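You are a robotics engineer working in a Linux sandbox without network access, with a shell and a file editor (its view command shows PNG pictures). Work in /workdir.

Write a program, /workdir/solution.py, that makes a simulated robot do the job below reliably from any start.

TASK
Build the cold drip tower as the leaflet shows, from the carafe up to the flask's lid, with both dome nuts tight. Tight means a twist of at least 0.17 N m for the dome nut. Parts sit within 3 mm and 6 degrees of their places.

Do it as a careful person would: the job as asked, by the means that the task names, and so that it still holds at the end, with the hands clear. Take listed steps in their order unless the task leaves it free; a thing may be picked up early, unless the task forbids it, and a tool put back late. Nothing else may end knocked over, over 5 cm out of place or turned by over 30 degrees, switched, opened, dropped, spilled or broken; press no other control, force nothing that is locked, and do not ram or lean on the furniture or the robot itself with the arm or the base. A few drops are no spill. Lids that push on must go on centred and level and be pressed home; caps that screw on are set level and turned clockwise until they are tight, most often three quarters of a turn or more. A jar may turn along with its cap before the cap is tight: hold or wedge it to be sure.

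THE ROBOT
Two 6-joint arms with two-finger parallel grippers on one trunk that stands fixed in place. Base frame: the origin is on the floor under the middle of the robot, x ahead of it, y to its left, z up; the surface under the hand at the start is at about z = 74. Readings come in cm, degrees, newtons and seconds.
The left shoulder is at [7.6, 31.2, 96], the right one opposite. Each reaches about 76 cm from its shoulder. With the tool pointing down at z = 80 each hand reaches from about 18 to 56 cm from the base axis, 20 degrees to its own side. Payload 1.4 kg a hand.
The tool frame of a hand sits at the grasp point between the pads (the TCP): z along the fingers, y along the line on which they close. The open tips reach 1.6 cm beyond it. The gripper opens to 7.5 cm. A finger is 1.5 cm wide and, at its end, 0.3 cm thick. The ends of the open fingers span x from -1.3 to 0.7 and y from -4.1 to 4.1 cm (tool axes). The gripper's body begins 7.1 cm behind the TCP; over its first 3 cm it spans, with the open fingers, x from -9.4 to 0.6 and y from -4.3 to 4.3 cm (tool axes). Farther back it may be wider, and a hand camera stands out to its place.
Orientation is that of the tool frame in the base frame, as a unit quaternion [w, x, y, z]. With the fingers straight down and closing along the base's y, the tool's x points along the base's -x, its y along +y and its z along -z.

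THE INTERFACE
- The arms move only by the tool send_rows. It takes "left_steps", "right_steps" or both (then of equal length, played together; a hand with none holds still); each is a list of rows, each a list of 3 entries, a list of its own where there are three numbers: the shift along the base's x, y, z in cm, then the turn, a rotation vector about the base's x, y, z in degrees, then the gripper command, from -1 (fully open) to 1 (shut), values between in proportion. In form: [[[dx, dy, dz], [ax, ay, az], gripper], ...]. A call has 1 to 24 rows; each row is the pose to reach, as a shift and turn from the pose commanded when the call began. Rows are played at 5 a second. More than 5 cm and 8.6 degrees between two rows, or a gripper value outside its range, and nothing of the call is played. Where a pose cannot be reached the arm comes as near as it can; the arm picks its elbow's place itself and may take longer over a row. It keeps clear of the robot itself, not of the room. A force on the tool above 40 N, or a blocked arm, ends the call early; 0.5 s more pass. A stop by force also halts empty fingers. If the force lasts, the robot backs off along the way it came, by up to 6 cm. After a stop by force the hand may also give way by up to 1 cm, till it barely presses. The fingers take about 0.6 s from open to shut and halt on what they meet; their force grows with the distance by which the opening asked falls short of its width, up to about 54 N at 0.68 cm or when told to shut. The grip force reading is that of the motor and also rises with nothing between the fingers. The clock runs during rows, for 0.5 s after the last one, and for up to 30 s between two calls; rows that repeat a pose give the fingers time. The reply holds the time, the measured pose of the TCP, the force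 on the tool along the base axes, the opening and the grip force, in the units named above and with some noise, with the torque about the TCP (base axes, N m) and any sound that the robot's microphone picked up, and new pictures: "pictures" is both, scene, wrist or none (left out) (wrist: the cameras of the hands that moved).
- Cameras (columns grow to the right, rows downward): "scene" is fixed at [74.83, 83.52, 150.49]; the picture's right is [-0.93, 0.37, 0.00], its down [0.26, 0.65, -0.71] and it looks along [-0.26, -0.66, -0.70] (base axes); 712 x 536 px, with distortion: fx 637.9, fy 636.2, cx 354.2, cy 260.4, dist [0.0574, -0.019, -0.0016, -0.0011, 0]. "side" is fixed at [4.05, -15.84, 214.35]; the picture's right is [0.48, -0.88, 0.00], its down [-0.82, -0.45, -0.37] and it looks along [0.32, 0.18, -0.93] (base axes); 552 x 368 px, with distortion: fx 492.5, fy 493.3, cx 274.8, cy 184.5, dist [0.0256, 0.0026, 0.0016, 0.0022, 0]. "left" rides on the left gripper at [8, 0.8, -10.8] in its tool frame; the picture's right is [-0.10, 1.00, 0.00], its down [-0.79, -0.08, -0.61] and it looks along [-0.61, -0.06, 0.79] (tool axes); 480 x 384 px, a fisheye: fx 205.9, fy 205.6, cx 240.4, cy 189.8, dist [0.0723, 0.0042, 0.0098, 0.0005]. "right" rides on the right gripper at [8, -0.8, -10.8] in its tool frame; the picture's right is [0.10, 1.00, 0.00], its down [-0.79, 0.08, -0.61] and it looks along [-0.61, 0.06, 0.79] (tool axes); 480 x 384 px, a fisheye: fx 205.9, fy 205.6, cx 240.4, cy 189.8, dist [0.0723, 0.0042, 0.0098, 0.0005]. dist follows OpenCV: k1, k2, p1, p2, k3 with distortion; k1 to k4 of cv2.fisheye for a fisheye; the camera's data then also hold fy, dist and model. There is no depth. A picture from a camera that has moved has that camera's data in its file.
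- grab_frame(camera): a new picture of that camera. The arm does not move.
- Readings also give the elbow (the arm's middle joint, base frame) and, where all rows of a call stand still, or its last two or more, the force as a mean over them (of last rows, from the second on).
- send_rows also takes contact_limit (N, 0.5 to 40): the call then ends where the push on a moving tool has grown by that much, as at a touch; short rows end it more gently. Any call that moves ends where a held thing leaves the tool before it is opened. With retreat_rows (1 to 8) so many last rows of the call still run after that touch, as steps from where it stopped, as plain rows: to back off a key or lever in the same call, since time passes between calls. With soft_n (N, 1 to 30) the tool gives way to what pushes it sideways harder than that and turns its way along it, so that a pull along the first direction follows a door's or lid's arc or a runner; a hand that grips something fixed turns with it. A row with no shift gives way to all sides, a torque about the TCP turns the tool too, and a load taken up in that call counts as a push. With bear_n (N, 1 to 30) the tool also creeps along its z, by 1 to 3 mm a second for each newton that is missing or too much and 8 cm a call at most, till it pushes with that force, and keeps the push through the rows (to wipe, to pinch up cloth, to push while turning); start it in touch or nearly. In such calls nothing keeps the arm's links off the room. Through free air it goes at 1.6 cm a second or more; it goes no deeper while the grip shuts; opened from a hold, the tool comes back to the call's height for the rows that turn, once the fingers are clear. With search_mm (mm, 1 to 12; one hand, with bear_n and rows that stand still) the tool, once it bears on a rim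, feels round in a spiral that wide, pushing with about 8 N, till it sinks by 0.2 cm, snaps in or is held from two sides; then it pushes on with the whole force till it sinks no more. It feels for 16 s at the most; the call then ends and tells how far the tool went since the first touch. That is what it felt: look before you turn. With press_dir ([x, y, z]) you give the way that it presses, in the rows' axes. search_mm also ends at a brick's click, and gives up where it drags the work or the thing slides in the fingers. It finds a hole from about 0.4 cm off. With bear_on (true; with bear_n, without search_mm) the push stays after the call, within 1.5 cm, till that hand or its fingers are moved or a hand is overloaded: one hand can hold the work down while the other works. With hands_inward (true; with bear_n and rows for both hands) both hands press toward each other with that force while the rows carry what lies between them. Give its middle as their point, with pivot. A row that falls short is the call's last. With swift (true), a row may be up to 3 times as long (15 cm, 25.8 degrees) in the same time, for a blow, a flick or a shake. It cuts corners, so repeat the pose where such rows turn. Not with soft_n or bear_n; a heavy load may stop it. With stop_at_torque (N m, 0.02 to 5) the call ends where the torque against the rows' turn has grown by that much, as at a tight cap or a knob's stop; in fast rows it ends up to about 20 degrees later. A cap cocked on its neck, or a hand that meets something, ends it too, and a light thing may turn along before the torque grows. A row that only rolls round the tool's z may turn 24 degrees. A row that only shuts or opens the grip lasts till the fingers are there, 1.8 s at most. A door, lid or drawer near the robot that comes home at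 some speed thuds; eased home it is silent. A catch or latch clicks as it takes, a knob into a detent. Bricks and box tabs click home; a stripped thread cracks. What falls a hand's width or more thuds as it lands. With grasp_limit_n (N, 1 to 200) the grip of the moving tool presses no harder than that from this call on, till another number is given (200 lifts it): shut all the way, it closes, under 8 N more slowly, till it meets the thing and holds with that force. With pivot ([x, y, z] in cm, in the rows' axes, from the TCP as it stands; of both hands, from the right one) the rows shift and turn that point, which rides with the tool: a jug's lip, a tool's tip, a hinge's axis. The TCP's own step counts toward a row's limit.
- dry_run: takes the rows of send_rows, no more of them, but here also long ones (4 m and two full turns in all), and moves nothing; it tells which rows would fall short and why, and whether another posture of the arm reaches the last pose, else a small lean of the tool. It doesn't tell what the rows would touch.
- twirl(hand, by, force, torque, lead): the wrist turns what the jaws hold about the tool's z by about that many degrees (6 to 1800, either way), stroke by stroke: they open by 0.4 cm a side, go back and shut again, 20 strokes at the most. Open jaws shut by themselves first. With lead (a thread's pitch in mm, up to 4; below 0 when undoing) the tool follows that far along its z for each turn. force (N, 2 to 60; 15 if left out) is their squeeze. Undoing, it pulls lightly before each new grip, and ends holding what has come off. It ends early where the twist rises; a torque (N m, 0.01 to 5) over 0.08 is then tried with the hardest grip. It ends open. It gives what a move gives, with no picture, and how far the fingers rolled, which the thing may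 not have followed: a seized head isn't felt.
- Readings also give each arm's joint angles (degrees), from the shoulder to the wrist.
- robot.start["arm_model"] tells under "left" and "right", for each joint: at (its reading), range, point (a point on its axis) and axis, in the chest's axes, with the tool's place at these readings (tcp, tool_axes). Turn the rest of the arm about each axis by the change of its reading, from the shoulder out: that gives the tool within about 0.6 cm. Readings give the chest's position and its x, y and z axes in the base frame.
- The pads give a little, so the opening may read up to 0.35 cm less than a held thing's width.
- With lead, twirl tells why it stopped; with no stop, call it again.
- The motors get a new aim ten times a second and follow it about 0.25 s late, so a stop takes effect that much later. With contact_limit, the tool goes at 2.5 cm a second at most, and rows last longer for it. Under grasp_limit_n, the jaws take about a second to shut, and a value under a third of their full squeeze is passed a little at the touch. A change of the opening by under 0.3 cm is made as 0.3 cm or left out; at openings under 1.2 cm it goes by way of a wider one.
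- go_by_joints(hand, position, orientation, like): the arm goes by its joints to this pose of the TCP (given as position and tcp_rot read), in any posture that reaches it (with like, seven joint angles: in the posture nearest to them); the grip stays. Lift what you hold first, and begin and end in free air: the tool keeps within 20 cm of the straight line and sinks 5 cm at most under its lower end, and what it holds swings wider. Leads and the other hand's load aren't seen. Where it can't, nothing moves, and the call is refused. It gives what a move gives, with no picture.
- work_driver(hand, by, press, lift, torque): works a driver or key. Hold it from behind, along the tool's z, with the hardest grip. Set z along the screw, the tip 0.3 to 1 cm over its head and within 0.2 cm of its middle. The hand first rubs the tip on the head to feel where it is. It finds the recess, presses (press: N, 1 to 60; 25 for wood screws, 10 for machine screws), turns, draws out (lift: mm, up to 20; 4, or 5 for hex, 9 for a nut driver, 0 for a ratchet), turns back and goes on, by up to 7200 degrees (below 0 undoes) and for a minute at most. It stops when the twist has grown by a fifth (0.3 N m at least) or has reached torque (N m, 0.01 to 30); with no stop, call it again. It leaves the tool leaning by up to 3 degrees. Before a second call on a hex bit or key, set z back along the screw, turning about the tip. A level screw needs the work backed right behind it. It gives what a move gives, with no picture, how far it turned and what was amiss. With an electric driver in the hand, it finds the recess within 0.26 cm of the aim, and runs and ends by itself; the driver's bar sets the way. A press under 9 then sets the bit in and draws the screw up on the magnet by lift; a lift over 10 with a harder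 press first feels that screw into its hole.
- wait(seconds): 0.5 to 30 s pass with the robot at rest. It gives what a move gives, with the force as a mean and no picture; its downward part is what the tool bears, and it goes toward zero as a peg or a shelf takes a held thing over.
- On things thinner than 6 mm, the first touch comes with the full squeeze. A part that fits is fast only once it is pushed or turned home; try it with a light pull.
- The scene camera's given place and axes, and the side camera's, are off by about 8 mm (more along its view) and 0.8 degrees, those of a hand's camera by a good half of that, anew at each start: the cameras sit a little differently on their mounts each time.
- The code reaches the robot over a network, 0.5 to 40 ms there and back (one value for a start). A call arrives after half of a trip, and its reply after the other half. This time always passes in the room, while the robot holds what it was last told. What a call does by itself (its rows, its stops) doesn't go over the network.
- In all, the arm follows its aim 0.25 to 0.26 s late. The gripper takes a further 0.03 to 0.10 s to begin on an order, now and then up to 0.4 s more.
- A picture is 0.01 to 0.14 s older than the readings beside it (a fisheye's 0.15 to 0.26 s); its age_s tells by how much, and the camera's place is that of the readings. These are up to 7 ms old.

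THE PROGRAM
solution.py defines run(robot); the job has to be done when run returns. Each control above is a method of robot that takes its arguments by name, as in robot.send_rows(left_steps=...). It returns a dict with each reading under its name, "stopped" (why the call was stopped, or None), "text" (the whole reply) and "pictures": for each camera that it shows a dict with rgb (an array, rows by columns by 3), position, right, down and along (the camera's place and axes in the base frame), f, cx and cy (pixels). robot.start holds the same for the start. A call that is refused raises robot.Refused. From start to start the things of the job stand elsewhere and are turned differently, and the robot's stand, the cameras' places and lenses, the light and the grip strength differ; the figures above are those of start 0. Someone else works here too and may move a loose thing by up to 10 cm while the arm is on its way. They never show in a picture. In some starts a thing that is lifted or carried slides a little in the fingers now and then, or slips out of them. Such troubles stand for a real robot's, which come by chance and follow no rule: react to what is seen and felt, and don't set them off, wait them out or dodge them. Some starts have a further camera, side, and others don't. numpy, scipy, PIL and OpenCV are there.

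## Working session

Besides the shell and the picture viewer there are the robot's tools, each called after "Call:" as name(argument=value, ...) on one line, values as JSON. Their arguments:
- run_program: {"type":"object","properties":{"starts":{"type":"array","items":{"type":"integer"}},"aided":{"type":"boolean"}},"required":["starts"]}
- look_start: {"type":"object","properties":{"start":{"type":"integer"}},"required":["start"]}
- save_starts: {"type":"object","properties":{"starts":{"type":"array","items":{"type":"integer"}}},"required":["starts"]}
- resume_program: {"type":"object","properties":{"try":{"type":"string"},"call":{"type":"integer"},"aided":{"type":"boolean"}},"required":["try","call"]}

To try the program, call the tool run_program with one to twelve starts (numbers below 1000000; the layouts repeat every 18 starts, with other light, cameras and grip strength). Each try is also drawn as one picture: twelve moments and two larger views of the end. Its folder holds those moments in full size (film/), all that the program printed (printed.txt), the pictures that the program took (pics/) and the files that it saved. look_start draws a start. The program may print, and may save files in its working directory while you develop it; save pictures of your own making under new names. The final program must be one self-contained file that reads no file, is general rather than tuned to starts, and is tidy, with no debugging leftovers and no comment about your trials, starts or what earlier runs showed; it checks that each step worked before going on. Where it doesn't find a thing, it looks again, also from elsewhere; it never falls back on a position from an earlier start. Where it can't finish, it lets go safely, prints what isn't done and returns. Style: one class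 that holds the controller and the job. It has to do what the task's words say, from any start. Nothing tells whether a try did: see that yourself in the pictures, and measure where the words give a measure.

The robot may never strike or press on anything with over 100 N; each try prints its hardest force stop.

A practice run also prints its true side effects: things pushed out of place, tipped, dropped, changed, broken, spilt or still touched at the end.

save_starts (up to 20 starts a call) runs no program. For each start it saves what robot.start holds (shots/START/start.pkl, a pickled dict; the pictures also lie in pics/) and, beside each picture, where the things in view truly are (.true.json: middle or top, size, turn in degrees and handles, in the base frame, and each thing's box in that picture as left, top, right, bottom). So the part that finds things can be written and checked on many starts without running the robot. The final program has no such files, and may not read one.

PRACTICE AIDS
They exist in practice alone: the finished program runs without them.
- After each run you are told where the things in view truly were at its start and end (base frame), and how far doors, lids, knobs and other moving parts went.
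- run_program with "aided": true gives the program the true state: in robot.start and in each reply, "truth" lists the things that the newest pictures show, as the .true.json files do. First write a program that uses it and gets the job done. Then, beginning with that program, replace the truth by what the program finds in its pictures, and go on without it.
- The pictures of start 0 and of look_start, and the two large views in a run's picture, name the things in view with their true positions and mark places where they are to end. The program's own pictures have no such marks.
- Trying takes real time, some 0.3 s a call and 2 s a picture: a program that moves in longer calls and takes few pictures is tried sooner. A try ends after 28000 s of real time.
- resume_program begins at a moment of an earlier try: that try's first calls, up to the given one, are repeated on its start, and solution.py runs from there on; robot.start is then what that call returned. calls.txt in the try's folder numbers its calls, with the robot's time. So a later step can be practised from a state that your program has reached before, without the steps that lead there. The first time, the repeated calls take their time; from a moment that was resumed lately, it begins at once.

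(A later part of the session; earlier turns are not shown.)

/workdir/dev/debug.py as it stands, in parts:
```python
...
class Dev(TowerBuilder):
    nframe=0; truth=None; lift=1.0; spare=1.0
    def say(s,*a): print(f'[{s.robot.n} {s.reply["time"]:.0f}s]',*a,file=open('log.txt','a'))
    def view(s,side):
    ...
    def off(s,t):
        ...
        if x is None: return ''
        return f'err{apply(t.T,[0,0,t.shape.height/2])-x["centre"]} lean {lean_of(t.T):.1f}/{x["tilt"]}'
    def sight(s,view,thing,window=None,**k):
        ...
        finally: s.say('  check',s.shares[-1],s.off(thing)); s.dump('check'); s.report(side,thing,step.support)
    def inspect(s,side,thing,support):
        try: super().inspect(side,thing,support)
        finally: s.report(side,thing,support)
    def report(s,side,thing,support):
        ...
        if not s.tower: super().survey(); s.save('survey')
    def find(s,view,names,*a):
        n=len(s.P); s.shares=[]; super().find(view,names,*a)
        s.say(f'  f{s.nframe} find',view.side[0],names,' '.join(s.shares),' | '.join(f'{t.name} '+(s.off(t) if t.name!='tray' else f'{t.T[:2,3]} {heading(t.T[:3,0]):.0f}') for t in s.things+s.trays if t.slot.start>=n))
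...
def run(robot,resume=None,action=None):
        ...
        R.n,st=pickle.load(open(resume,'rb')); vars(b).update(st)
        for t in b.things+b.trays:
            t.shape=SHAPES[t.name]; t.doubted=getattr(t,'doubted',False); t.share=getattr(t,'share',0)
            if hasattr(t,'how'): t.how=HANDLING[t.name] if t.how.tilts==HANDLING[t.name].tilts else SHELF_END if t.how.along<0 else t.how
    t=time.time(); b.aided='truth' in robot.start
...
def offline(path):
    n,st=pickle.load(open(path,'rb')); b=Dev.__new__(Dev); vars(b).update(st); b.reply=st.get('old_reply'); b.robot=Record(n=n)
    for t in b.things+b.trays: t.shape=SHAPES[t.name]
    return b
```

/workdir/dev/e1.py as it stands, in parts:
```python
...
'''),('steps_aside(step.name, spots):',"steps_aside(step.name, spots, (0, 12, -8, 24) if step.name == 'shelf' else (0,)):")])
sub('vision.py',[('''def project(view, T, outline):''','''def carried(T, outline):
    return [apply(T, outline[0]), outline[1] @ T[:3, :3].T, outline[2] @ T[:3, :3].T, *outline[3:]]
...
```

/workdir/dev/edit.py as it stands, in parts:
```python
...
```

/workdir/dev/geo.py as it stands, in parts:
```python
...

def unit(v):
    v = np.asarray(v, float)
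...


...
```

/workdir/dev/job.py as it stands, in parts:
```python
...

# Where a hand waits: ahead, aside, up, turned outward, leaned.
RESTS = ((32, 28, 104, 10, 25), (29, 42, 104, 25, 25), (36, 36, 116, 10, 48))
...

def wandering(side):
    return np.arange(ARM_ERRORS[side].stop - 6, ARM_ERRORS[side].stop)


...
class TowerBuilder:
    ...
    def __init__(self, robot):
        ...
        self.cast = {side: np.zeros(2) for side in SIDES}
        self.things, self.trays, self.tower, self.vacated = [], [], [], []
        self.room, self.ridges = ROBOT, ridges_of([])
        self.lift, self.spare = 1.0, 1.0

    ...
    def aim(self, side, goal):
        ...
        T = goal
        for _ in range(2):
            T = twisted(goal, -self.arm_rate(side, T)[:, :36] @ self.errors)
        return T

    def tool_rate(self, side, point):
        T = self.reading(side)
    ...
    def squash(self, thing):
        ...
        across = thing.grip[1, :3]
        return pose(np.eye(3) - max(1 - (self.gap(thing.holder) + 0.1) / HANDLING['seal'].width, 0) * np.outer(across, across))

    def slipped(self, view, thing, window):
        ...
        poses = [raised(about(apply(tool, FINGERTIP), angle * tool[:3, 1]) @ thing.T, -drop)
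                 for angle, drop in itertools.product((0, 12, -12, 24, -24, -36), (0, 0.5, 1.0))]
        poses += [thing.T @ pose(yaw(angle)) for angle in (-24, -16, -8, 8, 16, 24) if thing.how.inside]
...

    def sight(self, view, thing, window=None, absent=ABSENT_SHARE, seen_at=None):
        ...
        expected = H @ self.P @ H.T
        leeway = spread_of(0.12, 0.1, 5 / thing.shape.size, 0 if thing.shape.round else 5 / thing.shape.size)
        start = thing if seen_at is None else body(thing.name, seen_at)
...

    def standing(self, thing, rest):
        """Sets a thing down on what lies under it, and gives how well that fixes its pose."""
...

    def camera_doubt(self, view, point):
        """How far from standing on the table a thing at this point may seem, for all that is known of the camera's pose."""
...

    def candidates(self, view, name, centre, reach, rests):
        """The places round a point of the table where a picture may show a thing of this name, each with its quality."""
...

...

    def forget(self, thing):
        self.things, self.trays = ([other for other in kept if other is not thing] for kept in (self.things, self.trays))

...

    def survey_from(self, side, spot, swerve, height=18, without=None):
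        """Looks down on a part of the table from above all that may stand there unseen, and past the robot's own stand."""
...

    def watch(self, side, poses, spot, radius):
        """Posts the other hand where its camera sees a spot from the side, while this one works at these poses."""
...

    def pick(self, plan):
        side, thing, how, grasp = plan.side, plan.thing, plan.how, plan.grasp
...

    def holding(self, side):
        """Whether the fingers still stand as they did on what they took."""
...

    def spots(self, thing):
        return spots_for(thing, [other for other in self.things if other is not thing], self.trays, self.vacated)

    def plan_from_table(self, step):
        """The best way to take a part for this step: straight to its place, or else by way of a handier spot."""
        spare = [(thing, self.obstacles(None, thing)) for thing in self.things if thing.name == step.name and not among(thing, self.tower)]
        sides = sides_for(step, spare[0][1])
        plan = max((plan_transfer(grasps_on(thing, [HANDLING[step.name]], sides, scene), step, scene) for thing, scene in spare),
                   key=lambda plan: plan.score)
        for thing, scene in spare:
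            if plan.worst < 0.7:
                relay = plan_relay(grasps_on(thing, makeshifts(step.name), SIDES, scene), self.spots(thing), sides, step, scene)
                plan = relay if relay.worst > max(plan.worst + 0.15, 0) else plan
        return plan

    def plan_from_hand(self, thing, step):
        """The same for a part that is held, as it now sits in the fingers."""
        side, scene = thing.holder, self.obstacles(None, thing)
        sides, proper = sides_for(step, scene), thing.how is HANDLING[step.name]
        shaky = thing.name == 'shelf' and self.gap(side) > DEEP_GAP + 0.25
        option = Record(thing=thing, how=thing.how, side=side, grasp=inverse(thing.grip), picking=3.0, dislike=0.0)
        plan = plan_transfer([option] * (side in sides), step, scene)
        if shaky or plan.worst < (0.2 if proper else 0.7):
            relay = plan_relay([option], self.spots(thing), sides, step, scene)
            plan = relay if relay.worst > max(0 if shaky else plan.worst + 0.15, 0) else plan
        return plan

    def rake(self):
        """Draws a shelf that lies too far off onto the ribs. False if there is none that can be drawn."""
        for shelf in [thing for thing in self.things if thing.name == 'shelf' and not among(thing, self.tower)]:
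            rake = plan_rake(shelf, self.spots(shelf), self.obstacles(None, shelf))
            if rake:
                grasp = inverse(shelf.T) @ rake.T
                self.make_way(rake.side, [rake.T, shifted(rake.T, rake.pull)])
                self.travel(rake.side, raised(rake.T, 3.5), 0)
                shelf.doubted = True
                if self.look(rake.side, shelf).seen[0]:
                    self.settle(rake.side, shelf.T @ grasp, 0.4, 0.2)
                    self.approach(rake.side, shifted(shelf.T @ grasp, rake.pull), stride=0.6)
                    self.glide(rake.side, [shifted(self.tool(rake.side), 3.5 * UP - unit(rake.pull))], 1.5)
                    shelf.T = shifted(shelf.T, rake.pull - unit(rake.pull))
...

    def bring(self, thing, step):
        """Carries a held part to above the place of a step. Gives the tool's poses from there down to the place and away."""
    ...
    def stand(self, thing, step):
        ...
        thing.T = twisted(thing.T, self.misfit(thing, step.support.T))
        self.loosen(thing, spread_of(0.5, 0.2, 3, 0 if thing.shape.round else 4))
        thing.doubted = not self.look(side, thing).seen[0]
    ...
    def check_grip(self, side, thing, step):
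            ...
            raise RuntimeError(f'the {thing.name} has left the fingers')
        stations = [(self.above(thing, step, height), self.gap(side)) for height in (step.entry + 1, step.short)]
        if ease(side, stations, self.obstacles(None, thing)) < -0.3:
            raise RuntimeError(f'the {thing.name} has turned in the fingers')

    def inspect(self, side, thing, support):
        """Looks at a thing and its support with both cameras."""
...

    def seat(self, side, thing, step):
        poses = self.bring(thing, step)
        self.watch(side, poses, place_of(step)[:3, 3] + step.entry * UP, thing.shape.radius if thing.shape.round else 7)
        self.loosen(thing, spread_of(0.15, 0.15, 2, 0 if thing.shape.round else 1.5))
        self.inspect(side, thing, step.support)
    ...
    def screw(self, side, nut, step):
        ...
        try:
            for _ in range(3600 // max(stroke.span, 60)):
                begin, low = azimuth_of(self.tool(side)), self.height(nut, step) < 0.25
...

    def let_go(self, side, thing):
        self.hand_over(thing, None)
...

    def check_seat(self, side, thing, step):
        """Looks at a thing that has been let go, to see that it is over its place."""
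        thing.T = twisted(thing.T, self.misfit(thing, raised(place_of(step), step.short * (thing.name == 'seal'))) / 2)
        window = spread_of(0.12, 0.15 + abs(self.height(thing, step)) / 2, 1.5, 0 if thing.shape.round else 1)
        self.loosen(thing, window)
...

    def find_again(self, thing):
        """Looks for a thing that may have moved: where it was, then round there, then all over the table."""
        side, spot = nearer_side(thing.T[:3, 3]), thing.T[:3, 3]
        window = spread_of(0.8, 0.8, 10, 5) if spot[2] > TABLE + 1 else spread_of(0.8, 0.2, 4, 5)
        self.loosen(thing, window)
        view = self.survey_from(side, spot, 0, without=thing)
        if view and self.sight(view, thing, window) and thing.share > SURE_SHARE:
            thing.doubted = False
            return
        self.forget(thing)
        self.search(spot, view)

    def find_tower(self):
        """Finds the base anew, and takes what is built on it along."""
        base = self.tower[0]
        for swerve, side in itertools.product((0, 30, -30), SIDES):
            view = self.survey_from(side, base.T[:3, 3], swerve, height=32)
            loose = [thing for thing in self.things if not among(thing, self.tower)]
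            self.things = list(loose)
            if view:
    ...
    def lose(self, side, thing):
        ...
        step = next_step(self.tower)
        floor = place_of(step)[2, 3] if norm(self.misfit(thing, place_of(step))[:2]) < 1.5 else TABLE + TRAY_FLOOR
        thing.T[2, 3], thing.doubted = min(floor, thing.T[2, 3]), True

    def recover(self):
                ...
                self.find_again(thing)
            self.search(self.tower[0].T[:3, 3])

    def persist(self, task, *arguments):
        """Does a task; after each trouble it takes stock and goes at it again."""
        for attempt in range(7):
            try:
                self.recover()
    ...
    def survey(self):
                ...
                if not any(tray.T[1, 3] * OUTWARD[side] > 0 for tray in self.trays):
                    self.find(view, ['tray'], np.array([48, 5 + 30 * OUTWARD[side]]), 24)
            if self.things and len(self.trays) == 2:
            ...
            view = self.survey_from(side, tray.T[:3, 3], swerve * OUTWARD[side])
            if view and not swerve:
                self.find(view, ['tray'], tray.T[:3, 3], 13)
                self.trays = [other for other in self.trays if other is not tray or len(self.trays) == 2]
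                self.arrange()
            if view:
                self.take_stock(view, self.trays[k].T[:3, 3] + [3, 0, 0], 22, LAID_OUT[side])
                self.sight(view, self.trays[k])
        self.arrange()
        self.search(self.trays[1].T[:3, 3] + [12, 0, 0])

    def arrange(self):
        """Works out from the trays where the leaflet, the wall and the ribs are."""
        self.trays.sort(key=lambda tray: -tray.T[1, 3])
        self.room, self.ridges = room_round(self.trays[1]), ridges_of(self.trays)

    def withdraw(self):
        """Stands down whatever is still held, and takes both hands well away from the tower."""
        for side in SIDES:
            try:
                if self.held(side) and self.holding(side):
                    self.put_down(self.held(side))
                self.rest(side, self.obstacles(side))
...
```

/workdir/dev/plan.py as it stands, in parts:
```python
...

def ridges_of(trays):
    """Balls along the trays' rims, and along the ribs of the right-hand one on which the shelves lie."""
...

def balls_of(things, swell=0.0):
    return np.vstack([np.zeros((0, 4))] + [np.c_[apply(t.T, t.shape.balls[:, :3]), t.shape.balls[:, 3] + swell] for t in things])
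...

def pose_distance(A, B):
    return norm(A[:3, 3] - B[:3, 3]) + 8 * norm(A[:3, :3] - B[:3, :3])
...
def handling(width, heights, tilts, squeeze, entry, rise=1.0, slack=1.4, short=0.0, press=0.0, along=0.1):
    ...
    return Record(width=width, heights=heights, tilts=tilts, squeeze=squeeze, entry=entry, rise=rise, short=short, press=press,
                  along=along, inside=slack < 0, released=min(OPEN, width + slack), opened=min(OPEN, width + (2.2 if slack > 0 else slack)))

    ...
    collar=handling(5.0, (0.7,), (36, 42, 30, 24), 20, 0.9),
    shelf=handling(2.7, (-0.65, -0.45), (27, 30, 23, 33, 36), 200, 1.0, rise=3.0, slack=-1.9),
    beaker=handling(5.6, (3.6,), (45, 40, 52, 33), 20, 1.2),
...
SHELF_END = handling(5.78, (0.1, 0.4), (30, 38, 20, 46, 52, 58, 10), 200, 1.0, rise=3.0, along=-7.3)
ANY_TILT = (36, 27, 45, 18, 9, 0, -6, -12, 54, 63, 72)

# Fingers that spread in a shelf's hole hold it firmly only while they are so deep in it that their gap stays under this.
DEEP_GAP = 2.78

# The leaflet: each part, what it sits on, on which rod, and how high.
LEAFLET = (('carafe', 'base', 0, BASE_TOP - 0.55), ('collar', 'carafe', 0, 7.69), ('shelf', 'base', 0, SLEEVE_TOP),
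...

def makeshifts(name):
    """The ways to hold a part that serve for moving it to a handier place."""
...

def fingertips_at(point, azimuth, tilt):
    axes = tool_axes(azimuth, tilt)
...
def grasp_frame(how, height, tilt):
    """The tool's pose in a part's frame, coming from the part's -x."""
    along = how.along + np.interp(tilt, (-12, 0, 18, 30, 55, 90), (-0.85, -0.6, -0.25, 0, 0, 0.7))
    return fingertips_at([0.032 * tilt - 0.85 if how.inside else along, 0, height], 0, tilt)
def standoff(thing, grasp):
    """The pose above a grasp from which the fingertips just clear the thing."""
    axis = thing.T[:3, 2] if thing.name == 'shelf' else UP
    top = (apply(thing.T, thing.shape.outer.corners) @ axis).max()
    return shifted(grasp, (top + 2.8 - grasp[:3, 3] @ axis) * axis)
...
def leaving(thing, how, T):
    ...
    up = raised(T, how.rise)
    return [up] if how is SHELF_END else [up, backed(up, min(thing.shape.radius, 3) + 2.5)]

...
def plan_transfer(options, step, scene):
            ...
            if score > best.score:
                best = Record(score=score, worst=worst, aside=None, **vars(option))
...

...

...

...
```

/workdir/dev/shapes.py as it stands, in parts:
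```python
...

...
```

View /workdir/v/s.png

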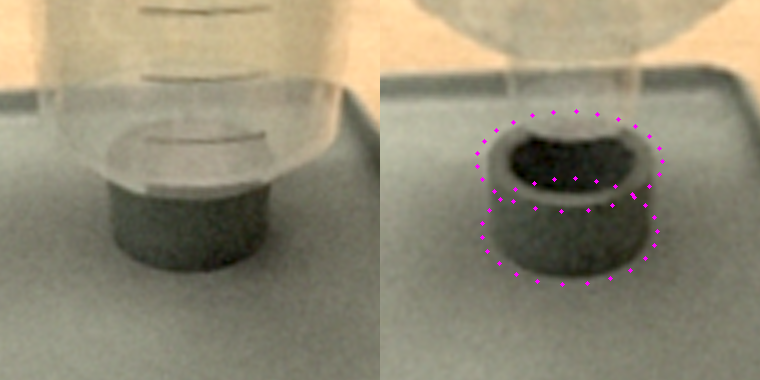

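```bash
cd /workdir/dev && python3 - <<'E'
from edit import *
sub('shapes.py',[("flask=cone(1.9, 0, 1.9, 1.8, None)","flask=cone(1.7, 0, 1.7, 1.75, None)")])
swap('plan.py','def ridges_of','def balls_of','''def ridges_of(trays, holders):
    """Balls along the trays' rims, along the ribs of the right-hand one on which the shelves lie, and round the pegs and cups."""
    points = [np.zeros((0, 3))]
    for tray in trays:
        corners = np.array([[1, 1, 1], [-1, 1, 1], [-1, -1, 1], [1, -1, 1]]) * (tray.shape.outer.corners.max(0) - 0.3)
        points += [apply(tray.T, np.linspace(corners[k - 1], corners[k], 40)) for k in range(4)]
    for tray, x, y in itertools.product(trays[1:], RIB_PAIRS, (-RIB_SPAN, RIB_SPAN)):
        points.append(apply(tray_frame(tray), np.linspace([x - 2.7, y, RIB_TOP - 0.3], [x + 2.7, y, RIB_TOP - 0.3], 9)))
    balls = [solid_balls(HOLDERS[name]) + [*home[:3, 3], 0] for name, home in holders]
    return np.vstack(balls + [np.pad(np.vstack(points), ((0, 0), (0, 1)), constant_values=0.3)])


''')
sub('plan.py',[
("""def pose_distance(A, B):""",'''def hands_apart(*hands):
    """The same for two hands, each a (side, pose, finger gap), that come close to each other."""
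    worst = 3.0
    for (side, T, gap), (other, B, width) in (hands, hands[::-1]):
        points = apply(inverse(T) @ B, hand_shape(other, round(width, 1)).balls[:, :3])
        gaps = depth_in(hand_shape(side, round(gap, 1)).planes, points).min(1)
        worst = min(worst, (gaps / ROOM_NEEDED[:-2]).min() / 2)
    return worst


def pose_distance(A, B):'''),
("""                  along=along, inside=slack < 0, released""","""                  along=along, depth=None, inside=slack < 0, released"""),
("(27, 30, 23, 33, 36), 200","(27, 30, 23, 33, 36, 39), 200"),
("""ANY_TILT = (36, 27, 45, 18, 9, 0, -6, -12, 54, 63, 72)
""","""ANY_TILT = (36, 27, 45, 18, 9, 0, -6, -12, 54, 63, 72)

# How wide a fallen part is where it can be taken, and at which of its heights that is.
GIRTHS = dict(carafe=(5.84, 2.8, 1.6, 4.2), beaker=(5.6, 3.0, 4.5), flask=(5.78, 4.5, 6.5), spacer=(1.58, 2.5, 4.0), collar=(5.0, 1.5),
              dish=(5.8, 1.15), filter=(4.74, 0.3), seal=(3.52, 0.7), lid=(5.88, 1.0), valve=(4.96, 3.05), nut=(2.4, 0.6))
"""),
("""    along = how.along + np.interp(tilt, (-12, 0, 18, 30, 55, 90)""","""    if how.depth:
        axes = tool_axes(0, tilt)
        return pose(axes, height * UP - axes @ (FINGERTIP - [0.5 + 0.45 * how.depth, 0, how.depth]))
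    along = how.along + np.interp(tilt, (-12, 0, 18, 30, 55, 90)"""),
("""    axis = thing.T[:3, 2] if thing.name == 'shelf' else UP
""","""    axis = thing.T[:3, 2] if thing.name == 'shelf' or thing.holder else UP
"""),
("""    return [up] if how is SHELF_END else""","""    return [up] if how is SHELF_END or how.depth else"""),
])
swap('plan.py','def makeshifts','def fingertips_at','''def varied(how, **changes):
    return Record(**{**vars(how), **changes})


def makeshifts(thing):
    """The ways to hold a part that serve for moving it to a handier place. On a fallen one the fingertips reach a depth past its axis."""
    how = HANDLING[thing.name]
    if fallen(thing):
        width, *heights = GIRTHS[thing.name]
        tilts = [tilt + sign * lean_of(thing.T) for tilt in (25, 40, 10, -5, 52) for sign in (1, -1)]
        return [varied(handling(width, heights, tilts, how.squeeze, how.entry, rise=3.0), press=how.press, depth=depth) for depth in (1.2, 0.7, 0.3)]
    if thing.name == 'shelf':
        return [SHELF_END, varied(how, heights=(-0.5, 0.1), tilts=(27, 18, 34, 41))]
    return [varied(how, tilts=ANY_TILT)]


def trust(how, height, tilt):
    """How far a grip can be relied on, on the scale of comfort: a shelf tips on fingers that are steep or shallow in it."""
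    if how.inside:
        return np.interp(tilt, (30, 33, 39, 45), (3, 0.8, 0.4, 0.25)) * (1 if height < -0.3 else 0.2)
    return 2 * how.depth if how.depth else 3.0


''')
sub('plan.py',[("""                best = Record(score=score, worst=worst, aside=None, **vars(option))""","""                best = Record(score=score, worst=worst, aside=None, meeting=None, **vars(option))""")])
swap('plan.py','def spots_for','def turning_pose','''def spots_for(thing, others, trays, holders):
    """Free places, some way apart, where a part can stand for a while, the handiest first."""
    points = balls_of(others)[:, :3]
    if thing.name in ('valve', 'flask'):
        return [home for name, home in holders if name == thing.name]
    if thing.name == 'shelf':
        spots = [tray_frame(trays[1]) @ pose(yaw(90 + angle), [x, 0, RIB_TOP]) for x in RIB_PAIRS for angle in (0, 12, -12, 24, -24)]
    else:
        points, spots = np.vstack([points, ridges_of(trays, holders)[:, :3]]), []
        for cell in table_cells((24, -44), (66, 54), 1.5):
            on_tray = min(beyond(tray, cell) for tray in trays) < 0
            if on_tray or on_table(thing.shape.outer.corners + cell - [2, 0, 0], trays):
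                spots.append(pose(None, cell + on_tray * TRAY_FLOOR * UP))
    gaps = [beyond(body(thing.name, T), points).min() for T in spots]
    costs = [norm((T[:2, 3] - [42, 0]) * [1, 0.3]) - 2 * min(gap, 5) for T, gap in zip(spots, gaps)]
    chosen = []
    for k in np.argsort(costs, kind='stable'):
        if gaps[k] > 1.5 and all(thing.name == 'shelf' or pose_distance(spots[k], T) > 3.5 for T in chosen):
            chosen.append(spots[k])
    return chosen


def steps_aside(name, spots, leans):
    return [step_aside(name, spot, lean) for lean in leans for spot in spots[:100]]


def meeting_place(holds, scene):
    """A pose in the air, low and little leaned, for a part that each hand has at its (pose in the part's frame, gap) pairs."""
    random, places = np.random.default_rng(2), []
    side = next(iter(holds))
    for *point, swerve, tilt, roll in random.uniform([28, -28, TABLE + 12, -70, 0, -100], [54, 38, TABLE + 48, 70, 100, 100], (6000, 6)):
        place = pose(tool_axes(heading(point - SHOULDERS[side]) + swerve, tilt, roll), point) @ inverse(holds[side][0][0])
        joints = {hand: posture(hand, place @ stations[0][0]) for hand, stations in holds.items()}
        if all(arm and arm.margin > 15 for arm in joints.values()):
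            wrists = sum(np.abs(arm.angles[3:]).sum() for arm in joints.values())
            places.append((point[2] + lean_of(place) / 4 + wrists / 12, place, joints))
    for _, place, joints in sorted(places, key=lambda entry: entry[0])[:300]:
        balls = {hand: np.vstack([scene.balls, np.c_[link_balls(joints[OTHER[hand]])]]) + [0, 0, 0, 3] for hand in holds}
        if all(ease(hand, [(place @ T, gap) for T, gap in holds[hand]], varied(scene, balls=balls[hand])) > 2 for hand in holds):
            return place
    return None


def parting(T):
    """The pose to which a hand draws back along its fingers."""
    return T @ pose(None, [0, 0, -8])


def plan_pass(options, sides, step, scene):
    """The one of these grasps from which the other hand can best take a part over in the air, and how and where it does."""
    how, thing, passes = HANDLING[step.name], body(step.name, np.eye(4)), []

    @lru_cache(maxsize=None)
    def seating(side, tilt, height, spin):
        comfort, _ = seat_pose(side, thing, how, inverse(SPINS[spin] @ grasp_frame(how, height, tilt)), step, scene)
        return max(comfort if side in sides else 0, 0.3 * thing.shape.round)

    for option in options:
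        giver, taker = option.side, OTHER[option.side]
        for (rank, tilt), height, spin in itertools.product(enumerate(how.tilts), how.heights, range(0, len(SPINS), 2)):
            worst = min(option.picking, trust(how, height, tilt), seating(taker, tilt, height, spin * (not thing.shape.round)))
            grasp = SPINS[spin] @ grasp_frame(how, height, tilt)
            holds = {taker: [(T, how.opened) for T in (grasp, raised(grasp, 2), standoff(thing, grasp), parting(standoff(thing, grasp)))],
                     giver: [(option.grasp, option.how.width), (option.grasp, option.how.released), (parting(option.grasp), option.how.released)]}
            pairs = [(hold, holds[giver][0]) for hold in holds[taker][:3]] + [((grasp, how.width), hold) for hold in holds[giver][:2]]
            for a, b in pairs:
                worst = worst if worst < 0.25 else min(worst, hands_apart((taker, *a), (giver, *b)))
            if worst >= 0.25:
                passes.append((worst - 0.05 * rank - 0.2 * option.dislike, worst, option, grasp, holds))
    for _, worst, option, grasp, holds in sorted(passes, key=lambda entry: -entry[0])[:24:2]:
        place = meeting_place(holds, scene)
        if place is not None:
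            return Record(worst=min(worst, 0.8), aside=None, meeting=Record(place=place, grasp=grasp), **vars(option))
    return Record(worst=-9.0)


def plan_relay(options, spots, sides, step, scene):
    """The grasp and the spot by which a part gets to where it can be taken for its step."""
    best, tries = Record(worst=0.0, aside=None), 0
    for aside in steps_aside(step.name, spots, (0, 12, -8, 24) if step.name == 'shelf' else (0,)):
        first = plan_transfer(options[:12], aside, scene)
        if first.worst > best.worst + 0.1:
            thing = body(step.name, aside.support.T)
            onward = plan_transfer(grasps_on(thing, [HANDLING[step.name]], sides, scene), step, scene).worst
            if onward < min(first.worst, 0.5) and step.name == 'shelf' and tries < 3:
                onward = max(onward, plan_pass(grasps_on(thing, [SHELF_END], SIDES, scene)[:4], sides, step, scene).worst - 0.2)
            best = max(best, varied(first, worst=min(first.worst, onward), aside=aside), key=lambda plan: plan.worst)
            tries += 1
        if best.worst > 1 or tries == 12:
            break
    return best


def plan_rake(shelf, tray, scene):
    """The hand, its pose with the shut fingertips in a shelf's hole, and the pull that draws the shelf along the tray toward the robot."""
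    side, hole = nearer_side(shelf.T[:3, 3]), apply(shelf.T, 0.55 * UP)
    excess = apply(inverse(tray_frame(tray)), hole)[0] - RIB_PAIRS[1]
    pull = -tray_frame(tray)[:3, 0] * min(excess + 2, 6)
    poses = [fingertips_at(hole, heading(hole - SHOULDERS[side]), tilt) for tilt in range(36, 60, 2)]
    poses = [T for T in poses if ease(side, [(A, 0) for A in (T, raised(T, 3.5), shifted(T, pull))], scene) > 0.8]
    return Record(side=side, T=poses[0], pull=pull) if poses and excess > 0.5 else None


''')
sub('plan.py',[("makeshifts(thing.name), SIDES","makeshifts(thing), SIDES"),
("def sites_for(base, parts, trays):","def sites_for(base, parts, trays, ridges):"),
("np.vstack([loose, ridges_of(trays)[:, :3]])","np.vstack([loose, ridges[:, :3]])"),
("sites_for(base, parts, trays), 40","sites_for(base, parts, trays, scene_of().balls), 40"),
("Record(**{**vars(scene), 'balls': np.vstack(balls)})","varied(scene, balls=np.vstack(balls))")])
# varied belongs with the basics
s=open('plan.py').read(); v='''def varied(how, **changes):
    return Record(**{**vars(how), **changes})


'''
open('plan.py','w').write(s.replace(v,''))
sub('geo.py',[("def unit(v):",'''def varied(record, **changes):
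    return Record(**{**vars(record), **changes})


def unit(v):''')])
sub('vision.py',[("Record(**{**vars(view), 'eye': mount})","varied(view, eye=mount)")])
E
```

```text
(no output)
```

```bash
cd /workdir/dev && python3 - <<'E'
from edit import *
P='job.py'
sub(P,[
("""# Where a hand waits:""","""# How steeply and from how far a camera looks down on the table, and how high its hand keeps over it.
OVERVIEW = Record(dips=(56, 48, 63, 40, 70), distances=(37, 43, 50, 57), height=18)
CLOSE_UP = Record(dips=(42, 50, 58, 66), distances=(27, 32, 38, 46, 55), height=13)

# Where a hand waits:"""),
("""def wandering(side):""",'''def spread_for(thing, across, height, lean, spin=0.0):
    """The same with the lean and the spin taken about a thing's own axes; a round one's spin is of no account."""
    R = np.eye(6)
    R[3:, 3:] = thing.T[:3, :3]
    return R @ spread_of(across, height, lean, 0 if thing.shape.round else spin) @ R.T


def wandering(side):'''),
("self.things, self.trays, self.tower, self.vacated = [], [], [], []","self.things, self.trays, self.tower, self.holders, self.refuted = [], [], [], [], []"),
("ROBOT, ridges_of([])","ROBOT, ridges_of([], [])"),
("""                 for angle, drop in itertools.product((0, 12, -12, 24, -24, -36), (0, 0.5, 1.0))]""",
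 """                 for angle, drop in itertools.product((0,) if thing.name == 'nut' else (0, 12, -12, 24, -24, -36), (0, 0.5, 1.0))]"""),
("spread_of(0.12, 0.1, 5 / thing.shape.size, 0 if thing.shape.round else 5 / thing.shape.size)","spread_for(thing, 0.12, 0.1, 5 / thing.shape.size, 5 / thing.shape.size)"),
("(self.gap(thing.holder) + 0.1) / HANDLING['seal'].width","(self.gap(thing.holder) + 0.1) / thing.how.width"),
("for _ in range(3600 // max(stroke.span, 60)):","for _ in range(5400 // max(stroke.span, 60)):"),
("self.loosen(thing, spread_of(0.5, 0.2, 3, 0 if thing.shape.round else 4))","self.loosen(thing, spread_for(thing, 0.5, 0.2, 3, 4))"),
("self.loosen(thing, spread_of(0.15, 0.15, 2, 0 if thing.shape.round else 1.5))","self.loosen(thing, spread_for(thing, 0.15, 0.15, 2, 1.5))"),
("spread_of(0.12, 0.15 + abs(self.height(thing, step)) / 2, 1.5, 0 if thing.shape.round else 1)","spread_for(thing, 0.12, 0.15 + abs(self.height(thing, step)) / 2, 1.5, 1)"),
("self.survey_from(side, base.T[:3, 3], swerve, height=32)","self.survey_from(side, base.T[:3, 3], swerve, varied(OVERVIEW, height=32))"),
("""        stations = [(self.above(thing, step, height), self.gap(side)) for height in (step.entry + 1, step.short)]
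        if ease(side, stations, self.obstacles(None, thing)) < -0.3:""",
"""        stations = [(self.above(thing, step, height), self.gap(side)) for height in (step.entry + 2, step.entry, step.short)]
        if ease(side, stations, self.obstacles(None, thing)) < -0.3 or norm(twist_between(self.tool(side), stations[0][0])[3:]) > 16:"""),
])
swap(P,"    def standing(","    def camera_doubt(",'''    def floor_under(self, name, points):
        """The height of the table, the tray or the base on which a thing of this name would stand at these points."""
        heights = np.full(points.shape[:-1], TABLE)
        for thing in self.trays + self.tower[:1] if name not in ('tray', 'base') else []:
            heights = np.where(beyond(thing, points) < 0, TABLE + (TRAY_FLOOR if thing.name == 'tray' else BASE_TOP), heights)
        return heights

    def standing(self, thing, rest, tumbled):
        """Sets a thing down on what lies under it, and gives how well that fixes its pose."""
        if thing.name == 'shelf':
            return spread_of(3, 0.8, 9, 10)
        floor = float(self.floor_under(thing.name, middle_of(thing)))
        thing.T = pose(turn(swing(thing.T[:3, :3] @ rest[2, :3], UP)) @ thing.T[:3, :3], [*thing.T[:2, 3], floor + rest[2, 3]])
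        if not thing.shape.round:
            return spread_of(3, 0.03, 0.1, 10)
        if tumbled or min(abs(beyond(tray, thing.T[:3, 3])) for tray in self.trays) < thing.shape.radius:
            return spread_for(thing, 3, 0.3, 6)
        return spread_of(3, 0.05, 0.4)

''')
swap(P,"    def candidates(","    def forget(",'''    def candidates(self, view, name, centre, reach, tumbled):
        """The places round a point of the table where a picture may show a thing of this name, each with its quality."""
        blockers, size = self.blockers(None), SHAPES[name].size
        step = 0.55 if size < 8 else 1.0 if name != 'tray' else 1.5
        spread = (0.8, 0.6, 8, 4) if name == 'shelf' else (0.33, 0.3, 5) if tumbled else (0.6 * step, 0.2, 1.5, 4)
        cells = table_cells(centre[:2] - reach, centre[:2] + reach, step)
        cells[:, 2] = self.floor_under(name, cells)
        free = [depth_in(solid.planes, cells + UP) > 0 for solid in self.room]
        free += [np.linalg.norm(cells - middle_of(thing), axis=1) > thing.shape.size for thing in self.things if thing.shape.round and size < 8]
        rests = all_rests(name) if tumbled else upright_rests(name)
        for _, T, rest in scan(view, name, rests, cells[np.all(free, 0)], step, covered(view, blockers)):
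            near = spread_for(body(name, T), *spread)
            window = near + self.camera_doubt(view, T[:3, 3])
            result = fit_thing(view, body(name, T), window, blockers)
            if result is not None and result.share > ABSENT_SHARE:
                result = fit_thing(view, body(name, result.T), window / 2, blockers)
            if result is not None and result.count > 12 + size:
                thing = body(name, result.T)
                quality = result.share * (0.4 + 0.6 * result.tint) * result.count / (result.count + 2) - 0.03 * fallen(thing)
                quality -= 0.1 * any(name == other.name and norm(middle_of(thing) - middle_of(other)) < 1.2 for other in self.refuted)
                if not any(overlap(thing, other) for other in self.things):
                    yield Record(thing=thing, quality=quality, extent=result.extent, rest=rest, window=near / 4)

    def find(self, view, names, centre, reach, least=FIND_QUALITY, tumbled=False):
        """Searches a picture for things of these names, and admits the set of them that explains it best."""
        options = {name: [option for option in self.candidates(view, name, centre, reach, tumbled) if option.quality > least] for name in set(names)}
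        eye = view.eye
        clashes = {(id(a), id(b)) for a, b in itertools.product(sum(options.values(), []), repeat=2)
                   if overlap(a.thing, b.thing) or hidden(eye[:3, 3], middle_of(a.thing)[None], [b.thing])[0]}

        def worth(chosen):
            return sum((option.quality - least) * option.extent ** 0.4 for option in chosen)

        choices = [[]]
        for name in names:
            choices += [chosen + [a] for chosen in choices for a in options[name]
                        if not any({(id(a), id(b)), (id(b), id(a))} & clashes for b in chosen)]
            choices = sorted(choices, key=worth)[-2000:]
        for option in choices[-1]:
            thing = option.thing
            thing.T = seen_at = view.eye @ inverse(eye) @ thing.T
            self.admit(thing, self.standing(thing, option.rest, tumbled))
            if not self.sight(view, thing, option.window, seen_at=seen_at):
                self.forget(thing)
            thing.doubted = tumbled or option.quality < SURE_SHARE and thing.shape.size < 15

    def take_stock(self, view, centre, reach, groups, **options):
        """Forgets the loose parts that a picture shows to have left their places, and searches it for all that are missing.

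        Where one of several that look alike is missing, those of the others that are not beyond doubt are told apart anew."""
        unsure = []
        for thing in [thing for thing in self.things if not thing.holder and not among(thing, self.tower)]:
            seen = self.sight(view, thing, absent=FOUND_SHARE) if norm(thing.T[:2, 3] - centre[:2]) < reach else None
            unsure += [thing] * bool(seen and (thing.doubted or thing.share < CLEAR_SHARE or not self.holders))
            if seen is False:
                self.forget(thing)
        for group in filter(self.missing, groups):
            for thing in unsure:
                if thing.name in group and len(set(group)) > 1 and np.abs(thing.T[:2, 3] - centre[:2]).max() < reach - 3:
                    self.forget(thing)
            self.find(view, self.missing(group), centre, reach, **options)

''')
swap(P,"    def survey_from(","    def watch(",'''    def survey_from(self, side, spot, swerve, how=OVERVIEW, thing=None):
        """Looks down on a part of the table, or a thing there, from above all that may stand there unseen, and past the robot's own stand."""
        side = OTHER[side] if self.held(side) else side
        scene, others = self.obstacles(None), [other for other in self.things if thing and other is not thing]
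        ways = itertools.product((0, 15, -15, 30, -30), how.dips, how.distances)
        poses = [self.viewpoint(side, spot, swerve + more, dip, distance) for more, dip, distance in ways]
        for T in sorted(poses, key=lambda T: hidden(apply(T, self.mount[side][:3, 3]), spot[None], others)[0]):
            if T[2, 3] > TABLE + how.height and (T @ self.mount[side])[0, 3] > STAND_FRONT - 2.5 and self.clear_of(side, T, scene):
                self.make_way(side, [T])
                self.travel(side, T, OPEN)
                return self.look(side, without=thing)
        return None

    def search(self, spot, view=None):
        """Looks for the missing parts, upright or fallen: round this spot first, then all over the table, and from more than one side."""
        if view:
            self.take_stock(view, spot, 16, KIT, tumbled=True)
        spots = [spot] + [thing.T[:3, 3] for thing in self.trays + self.tower[:1]]
        for (swerve, leniency), spot in itertools.product(((0, 0), (35, 0.07), (-35, 0.11)), spots):
            if not self.missing(sum(KIT, [])):
                return
            view = self.survey_from(nearer_side(spot), np.append(spot[:2], TABLE), swerve)
            if view:
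                self.take_stock(view, spot, 28, KIT, least=FIND_QUALITY - leniency, tumbled=True)
        if self.missing(sum(KIT, [])):
            raise RuntimeError('cannot find: ' + ', '.join(self.missing(sum(KIT, []))))

''')
swap(P,"    def pick(","    def holding(",'''    def close_on(self, side, thing, how, grasp):
        """Comes down on a thing from the standoff, by what the camera shows, and takes it."""
        self.loosen(thing, spread_for(thing, 0.15, 0, 0, 1))
        thing.doubted = True
        if not self.look(side, thing).seen[0]:
            raise RuntimeError(f'the {thing.name} is not where it was')
        self.settle(side, standoff(thing, thing.T @ grasp), 0.3, 0.3 if thing.holder else 1.0)
        self.approach(side, 0.8 * thing.T @ grasp + 0.2 * standoff(thing, thing.T @ grasp), stride=1.2)
        if self.look(side, thing).seen[0] is False:
            raise RuntimeError(f'the {thing.name} has moved')
        self.settle(side, thing.T @ grasp, 0.15, 0.12)
        self.set_fingers(side, how.width + 1.5 if how.inside else 0, grasp_limit_n=how.squeeze)
        if how is HANDLING['shelf'] and self.gap(side) > DEEP_GAP:
            self.set_fingers(side, how.opened)
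            self.approach(side, shifted(self.tool(side), -0.35 * thing.T[:3, 2]))
            self.set_fingers(side, how.width + 1.5)
        self.drive({side: [self.command[side]] * 2})
        if abs(self.gap(side) - how.width) > (1.4 if thing.name == 'seal' else 0.8):
            self.set_fingers(side, how.opened)
            raise RuntimeError(f'the fingers missed the {thing.name}')
        thing.how, thing.width = how, self.gap(side)
        self.hand_over(thing, side)
        self.loosen(thing, spread_for(thing, 0.2, 0.15, 2.5) if thing.shape.round else spread_for(thing, 0.3, 0.25, 5, 3))

    def pick(self, plan):
        side, thing, how, grasp = plan.side, plan.thing, plan.how, plan.grasp
        self.make_way(side, [thing.T @ grasp, raised(thing.T @ grasp, 8)])
        self.travel(side, standoff(thing, thing.T @ grasp), how.opened)
        self.close_on(side, thing, how, grasp)
        self.glide(side, [raised(self.tool(side), 4.5)], 1.5)
        seen = self.look(side, thing).seen[0]
        if seen is False or seen is None and not thing.shape.round or not self.holding(side):
            self.glide(side, [raised(self.tool(side), -4.3)], 1.5)
            self.let_go(side, thing)
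            raise RuntimeError(f'the {thing.name} is not in the hand as it should be')
        thing.doubted = False

    def pass_over(self, thing, meeting):
        """Holds a part up to the other hand, which takes it in the way that its step calls for."""
        giver, taker, held, how = thing.holder, OTHER[thing.holder], thing.how, HANDLING[thing.name]
        self.make_way(giver, [meeting.place @ inverse(thing.grip)])
        self.travel(giver, meeting.place @ inverse(thing.grip))
        if not any(self.go(taker, parting(standoff(thing, thing.T @ meeting.grasp)), how.opened, needed) for needed in (ROUTE_GAP, TIGHT_GAP)):
            raise RuntimeError(f'the {taker} hand finds no way to the {thing.name}')
        for side in SIDES:
            self.P[wandering(side), wandering(side)] += (3 * WANDER) ** 2
        try:
            self.inspect(giver, thing)
            self.glide(taker, [standoff(thing, thing.T @ meeting.grasp)], 1.5)
            self.close_on(taker, thing, how, meeting.grasp)
        finally:
            if thing.holder == giver and pose_distance(self.tool(taker), thing.T @ meeting.grasp) < 9:
                above = standoff(thing, thing.T @ meeting.grasp)
                self.glide(taker, [above, parting(above)], 1.5)
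        self.open_fingers(giver, held.released)
        self.glide(giver, [parting(self.tool(giver))], 1.5)
        thing.doubted = self.look(taker, thing).seen[0] is False

''')
swap(P,"    def spots(","    def bring(",'''    def spots(self, thing):
        return spots_for(thing, [other for other in self.things if other is not thing], self.trays, self.holders)

    def plan_roundabout(self, thing, options, sides, step, to_beat):
        """The better of setting a part down on the way and of passing it to the other hand, if either beats this comfort."""
        scene = self.obstacles(None, thing)
        plans = [plan_relay(options, self.spots(thing), sides, step, scene)]
        awkward = [option for option in options if option.how.depth or option.how is SHELF_END]
        if awkward and (plans[0].worst < 0.7 or awkward[0].how.depth):
            plans.append(plan_pass(awkward[:16], sides, step, scene))
        best = max(plans, key=lambda plan: plan.worst + 0.3 * (plan is not plans[0] and thing.shape.round))
        return best if best.worst > max(to_beat, 0) else None

    def plan_from_table(self, step):
        """The best way to take a part for this step: straight to its place, or else in a roundabout way."""
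        spare = [(thing, self.obstacles(None, thing)) for thing in self.things if thing.name == step.name and not among(thing, self.tower)]
        sides = sides_for(step, spare[0][1])
        plan = max((plan_transfer(grasps_on(thing, [HANDLING[step.name]] * (not fallen(thing)), sides, scene), step, scene)
                    for thing, scene in spare), key=lambda plan: plan.score)
        for thing, scene in spare:
            if plan.worst < 0.7:
                options = grasps_on(thing, makeshifts(thing), SIDES, self.obstacles(None) if fallen(thing) else scene)
                plan = self.plan_roundabout(thing, options, sides, step, plan.worst + 0.15) or plan
        return plan

    def plan_from_hand(self, thing, step):
        """The same for a part that is held, as it now sits in the fingers."""
        side, scene = thing.holder, self.obstacles(None, thing)
        sides, proper = sides_for(step, scene), thing.how is HANDLING[step.name]
        shaky = thing.how.depth or thing.name == 'shelf' and self.gap(side) > DEEP_GAP + 0.25
        option = Record(thing=thing, how=thing.how, side=side, grasp=inverse(thing.grip), picking=3.0, dislike=0.0)
        plan = plan_transfer([option] * (side in sides), step, scene)
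        if shaky or plan.worst < (0.2 if proper else 0.7):
            plan = self.plan_roundabout(thing, [option], sides, step, 0 if shaky else plan.worst + 0.15) or plan
        return plan

    def rake(self):
        """Draws a shelf that lies too far off onto the ribs. False if there is none that can be drawn."""
        for shelf in [thing for thing in self.things if thing.name == 'shelf' and not among(thing, self.tower)]:
            rake = plan_rake(shelf, self.trays[1], self.obstacles(None, shelf))
            if rake:
                grasp = inverse(shelf.T) @ rake.T
                self.make_way(rake.side, [rake.T, shifted(rake.T, rake.pull)])
                self.travel(rake.side, raised(rake.T, 3.5), 0)
                shelf.doubted = True
                if self.look(rake.side, shelf).seen[0]:
                    self.settle(rake.side, shelf.T @ grasp, 0.4, 0.2)
                    self.approach(rake.side, shifted(shelf.T @ grasp, rake.pull), stride=0.6)
                    self.glide(rake.side, [shifted(self.tool(rake.side), 3.5 * UP - unit(rake.pull))], 1.5)
                    shelf.T = shifted(shelf.T, rake.pull - unit(rake.pull))
                self.find_again(shelf)
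                return True
        return False

    def fetch(self, step):
        """Gets the part for a step into a hand that can finish the step, and gives it."""
        for _ in range(9):
            thing = self.held('left') or self.held('right')
            plan = self.plan_from_hand(thing, step) if thing else self.plan_from_table(step)
            if plan.worst < 0.2 and not thing and step.name == 'shelf' and self.rake():
                continue
            if plan.worst <= 0 and not thing:
                break
            if plan.worst <= 0:
                self.put_down(thing)
            elif not thing:
                self.pick(plan)
            elif plan.aside:
                self.stand(thing, plan.aside)
            elif plan.meeting:
                self.pass_over(thing, plan.meeting)
            else:
                return thing
        for thing in self.things:
            thing.doubted |= thing.name == step.name and not among(thing, self.tower)
        raise RuntimeError(f'no hand can take the {step.name} to its place')

''')
swap(P,"    def inspect(","    def seat(",'''    def inspect(self, side, thing, *supports):
        """Looks at a thing, and at what it goes on, with both cameras."""
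        if thing.holder and not self.holding(side):
            raise RuntimeError(f'the {thing.name} has left the fingers')
        seen = list(zip(*(self.look(camera, *supports, thing).seen for camera in (side, OTHER[side]))))
        for one, results in zip((*supports, thing), seen):
            if False in results and True not in results:
                one.doubted = True
                raise RuntimeError(f'the {one.name} is not to be seen where it should be')

''')
swap(P,"    def let_go(","    def check_seat(",'''    def open_fingers(self, side, gap):
        for _ in range(3):
            if abs(self.gap(side) - gap) > 0.4:
                self.set_fingers(side, gap)

    def let_go(self, side, thing):
        self.hand_over(thing, None)
        self.open_fingers(side, thing.how.released)
        self.glide(side, leaving(thing, thing.how, self.tool(side)), 2.0)

''')
swap(P,"    def find_again(","    def find_tower(",'''    def find_again(self, thing):
        """Looks for a thing that may have moved or turned over: where it was, then round there, then all over the table."""
        spot = middle_of(thing)
        window = spread_for(thing, 0.8, 0.8, 10, 5) if spot[2] > TABLE + 6 or thing.name == 'shelf' else spread_for(thing, 0.6, 0.3, 6)
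        self.loosen(thing, window)
        view = self.survey_from(nearer_side(spot), spot, 0, CLOSE_UP, thing)
        seen = view and self.sight(view, thing, window) and thing.share > SURE_SHARE
        self.forget(thing)
        if seen and thing.name in TUMBLES and spot[2] < TABLE + 6:
            options = sorted(self.candidates(view, thing.name, middle_of(thing), 2.5, True), key=lambda option: -option.quality)
            seen = not options or options[0].quality < FIND_QUALITY or options[0].thing.T[:3, 2] @ thing.T[:3, 2] > 0.85
        if seen:
            self.things.append(thing)
            thing.doubted = False
        else:
            self.refuted.append(thing)
            self.search(spot, view)

''')
sub(P,[
("""        floor = place_of(step)[2, 3] if norm(self.misfit(thing, place_of(step))[:2]) < 1.5 else TABLE + TRAY_FLOOR
""","""        floor = place_of(step)[2, 3] if norm(self.misfit(thing, place_of(step))[:2]) < 1.5 else self.floor_under(thing.name, thing.T[:3, 3])
"""),
("""        for _ in range(2):
            for thing in [thing for thing in self.things if thing.doubted and not thing.holder and not among(thing, self.tower)]:
                self.find_again(thing)
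            self.search(self.tower[0].T[:3, 3])
""","""        self.search(self.tower[0].T[:3, 3])
        for _ in range(10):
            doubted = [thing for thing in self.things if thing.doubted and not thing.holder and not among(thing, self.tower)]
            if doubted:
                self.find_again(doubted[0])
"""),
("""np.array([48, 5 + 30 * OUTWARD[side]]), 24)""","""np.array([48, 5 + 30 * OUTWARD[side]]), 24, TRAY_QUALITY)"""),
])
swap(P,"            if view and not swerve:","    def withdraw(",'''            if view and not swerve:
                self.find(view, ['tray'], tray.T[:3, 3], 13, TRAY_QUALITY)
                self.trays = [other for other in self.trays if other is not tray or len(self.trays) == 2]
                self.arrange()
            if view:
                self.take_stock(view, self.trays[k].T[:3, 3] + [3, 0, 0], 22, LAID_OUT[side])
                self.sight(view, self.trays[k])
                self.arrange()
        self.search(self.trays[1].T[:3, 3] + [12, 0, 0])
        self.holders = [(thing.name, thing.T) for thing in self.things if thing.name in HOLDERS and not fallen(thing)]
        self.arrange()

    def arrange(self):
        """Works out from the trays where the leaflet, the wall and the ribs are; the spacers on their pegs show the right one's pose best."""
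        self.trays.sort(key=lambda tray: -tray.T[1, 3])
        pegs = sorted((thing.T[:3, 3] * [1, 1, 0] for thing in self.things if thing.name == 'spacer'), key=lambda point: point[1])
        if len(pegs) == 2 and abs(norm(pegs[1] - pegs[0]) - PEG_SPAN) < 0.5:
            self.trays[1].T = pose(yaw(heading(pegs[1] - pegs[0])), np.mean(pegs, 0) + TABLE * UP) @ pose(None, [0, PEG_ROW, 0])
        self.room, self.ridges = room_round(self.trays[1]), ridges_of(self.trays, self.holders)

''')
sub('debug.py',[
("    def inspect(s,side,thing,support):\n        try: super().inspect(side,thing,support)\n        finally: s.report(side,thing,support)","    def inspect(s,side,thing,*support):\n        try: super().inspect(side,thing,*support)\n        finally: support and s.report(side,thing,*support)"),
("    def find(s,view,names,*a):\n        n=len(s.P); s.shares=[]; super().find(view,names,*a)","    def pass_over(s,t,m):\n        s.say('PASS',t.name,t.holder,m.place[:3,3],'lean %.0f'%lean_of(m.place)); g=inverse(m.grasp); super().pass_over(t,m); s.say(' passed gap',s.gap(t.holder),'grip moved',twist_between(g,t.grip))\n    def find(s,view,names,*a,**k):\n        n=len(s.P); s.shares=[]; super().find(view,names,*a,**k)"),
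("""        return f'err{apply(t.T,[0,0,t.shape.height/2])-x["centre"]}""","""        return f'err{apply(t.T,[0,0,t.shape.height/2])-x["centre"]}"""),
("""        for t in b.things+b.trays:
            t.shape=SHAPES[t.name]; t.doubted""","""        upgrade(b)
        for t in b.things+b.trays:
            t.shape=SHAPES[t.name]; t.doubted"""),
("t.how=HANDLING[t.name] if t.how.tilts==HANDLING[t.name].tilts else SHELF_END if t.how.along<0 else t.how","t.how.depth=getattr(t.how,'depth',None); t.how=HANDLING[t.name] if t.how.tilts[:5]==HANDLING[t.name].tilts[:5] else SHELF_END if t.how.along<0 else t.how"),
("    for t in b.things+b.trays: t.shape=SHAPES[t.name]\n    return b","""    for t in b.things+b.trays: t.shape=SHAPES[t.name]
    upgrade(b); return b
def upgrade(b):
    if not hasattr(b,'holders'):
        b.holders=[(n,T) for n,T in b.vacated if n in HOLDERS]+[(t.name,t.T) for t in b.things if t.name in HOLDERS and not t.holder and t.T[2,3]<75]; b.refuted=[]; b.ridges=ridges_of(b.trays,b.holders)"""),
("    def say(s,*a): print(","    def say(s,*a): print("),
])
sub('q5.py',[("np.array([48,5+30*OUTWARD[side]]),24)","np.array([48,5+30*OUTWARD[side]]),24,TRAY_QUALITY)"),("tray.T[:3,3],13)","tray.T[:3,3],13,TRAY_QUALITY)"),("        s.sight(view,tray)\n","        s.sight(view,tray); s.arrange()\n")])
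E
time python3 q5.py '051*' | cut -c1-260
```

```text
051_start38 views 2 common [0.09 0.03 0.  ] rest 0.14 max 0.49 shelf moved [0.2, 0.3] trays [0.94, 0.96] min share (0.82, 'flask') doubted ['beaker'] missing []
051_start39 views 2 common [0.45 0.32 0.01] rest 0.49 max 1.33 shelf moved [0.0, 3.8] trays [0.93, 0.64] min share (0.74, 'flask') doubted [] missing []
051_start41 views 2 common [-0.04 -0.15  0.03] rest 0.16 max 0.38 shelf moved [0.2, 5.8] trays [0.94, 0.99] min share (0.69, 'collar') doubted ['collar'] missing ['beaker']
051_start42 views 2 common [0.15 0.25 0.04] rest 0.22 max 0.63 spacer moved [0.3, 4.0] trays [0.94, 0.6] min share (0.78, 'lid') doubted [] missing []
051_start44 views 2 common [ 0.26 -0.09  0.02] rest 0.12 max 0.49 shelf moved [0.1, 0.2] trays [0.97, 0.86] min share (0.77, 'flask') doubted [] missing []
051_start45 views 2 common [0.23 0.   0.01] rest 0.09 max 0.15 lid moved [0.1, 0.2] trays [1.0, 1.0] min share (0.81, 'lid') doubted [] missing []
051_start47 views 2 common [0.34 0.17 0.03] rest 0.18 max 0.54 spacer moved [0.1, 0.1] trays [0.94, 0.79] min share (0.74, 'shelf') doubted ['shelf'] missing []
051_start49 views 2 common [0.19 0.39 0.  ] rest 0.08 max 1.27 shelf moved [0.1, 0.4] trays [0.95, 0.95] min share (0.81, 'flask') doubted [] missing []
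051_start50 views 2 common [0.26 0.1  0.  ] rest 0.17 max 0.24 spacer moved [0.3, 0.1] trays [0.97, 0.93] min share (0.87, 'base') doubted [] missing []
051_start52 views 2 common [ 0.11 -0.    0.  ] rest 0.11 max 0.46 shelf moved [0.3, 4.6] trays [0.96, 0.79] min share (0.84, 'beaker') doubted ['beaker'] missing []
051_start53 views 2 common [ 0.08 -0.29  0.01] rest 0.23 max 0.32 shelf moved [0.1, 0.1] trays [0.95, 0.94] min share (0.73, 'lid') doubted [] missing []
051_start61 views 2 common [ 0.14 -0.21  0.  ] rest 0.24 max 0.59 shelf moved [0.1, 'kept'] trays [0.96, 0.96] min share (0.77, 'flask') doubted [] missing []
real	0m55.795s
user	1m47.371s
sys	0m2.357s
```

```bash
cd /workdir/dev && cat > q7.py <<'E'
from debug import *
from dv import *
import show
cols=[]
for run in ('051_start39','051_start42'):
    b=offline(f'/workdir/runs/{run}/state_survey.pkl'); old=b.trays[1].T.copy(); b.arrange()
    i=[i for i in range(3,8) if show.frame(run,i).side=='right' and show.frame(run,i).f_['tag']=='look'][0]
    v=show.frame(run,i)
    for T in (old,b.trays[1].T):
        r=fit_thing(v,body('tray',T),spread_of(.5,.3,1,1),v.H+v.B); print(run,i,'%.2f %.2f %.0f'%(r.share,r.tint,r.count),r.T[:3,3])
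    cols.append(overlay(v,[body('tray',r.T)],2,others=v.H+v.B,flip=True)[100:600,130:-130])
cv2.imwrite('/workdir/v/s.png',np.hstack(cols)[...,::-1])
E
python3 q7.py
```

```text
051_start39 3 0.61 0.85 57 [ 50.65 -28.65  73.68]
051_start39 3 0.67 0.77 81 [ 55.02 -28.75  73.37]
051_start42 3 0.73 0.80 69 [ 50.73 -18.77  73.43]
051_start42 3 0.71 0.80 69 [ 50.73 -18.76  73.42]
```

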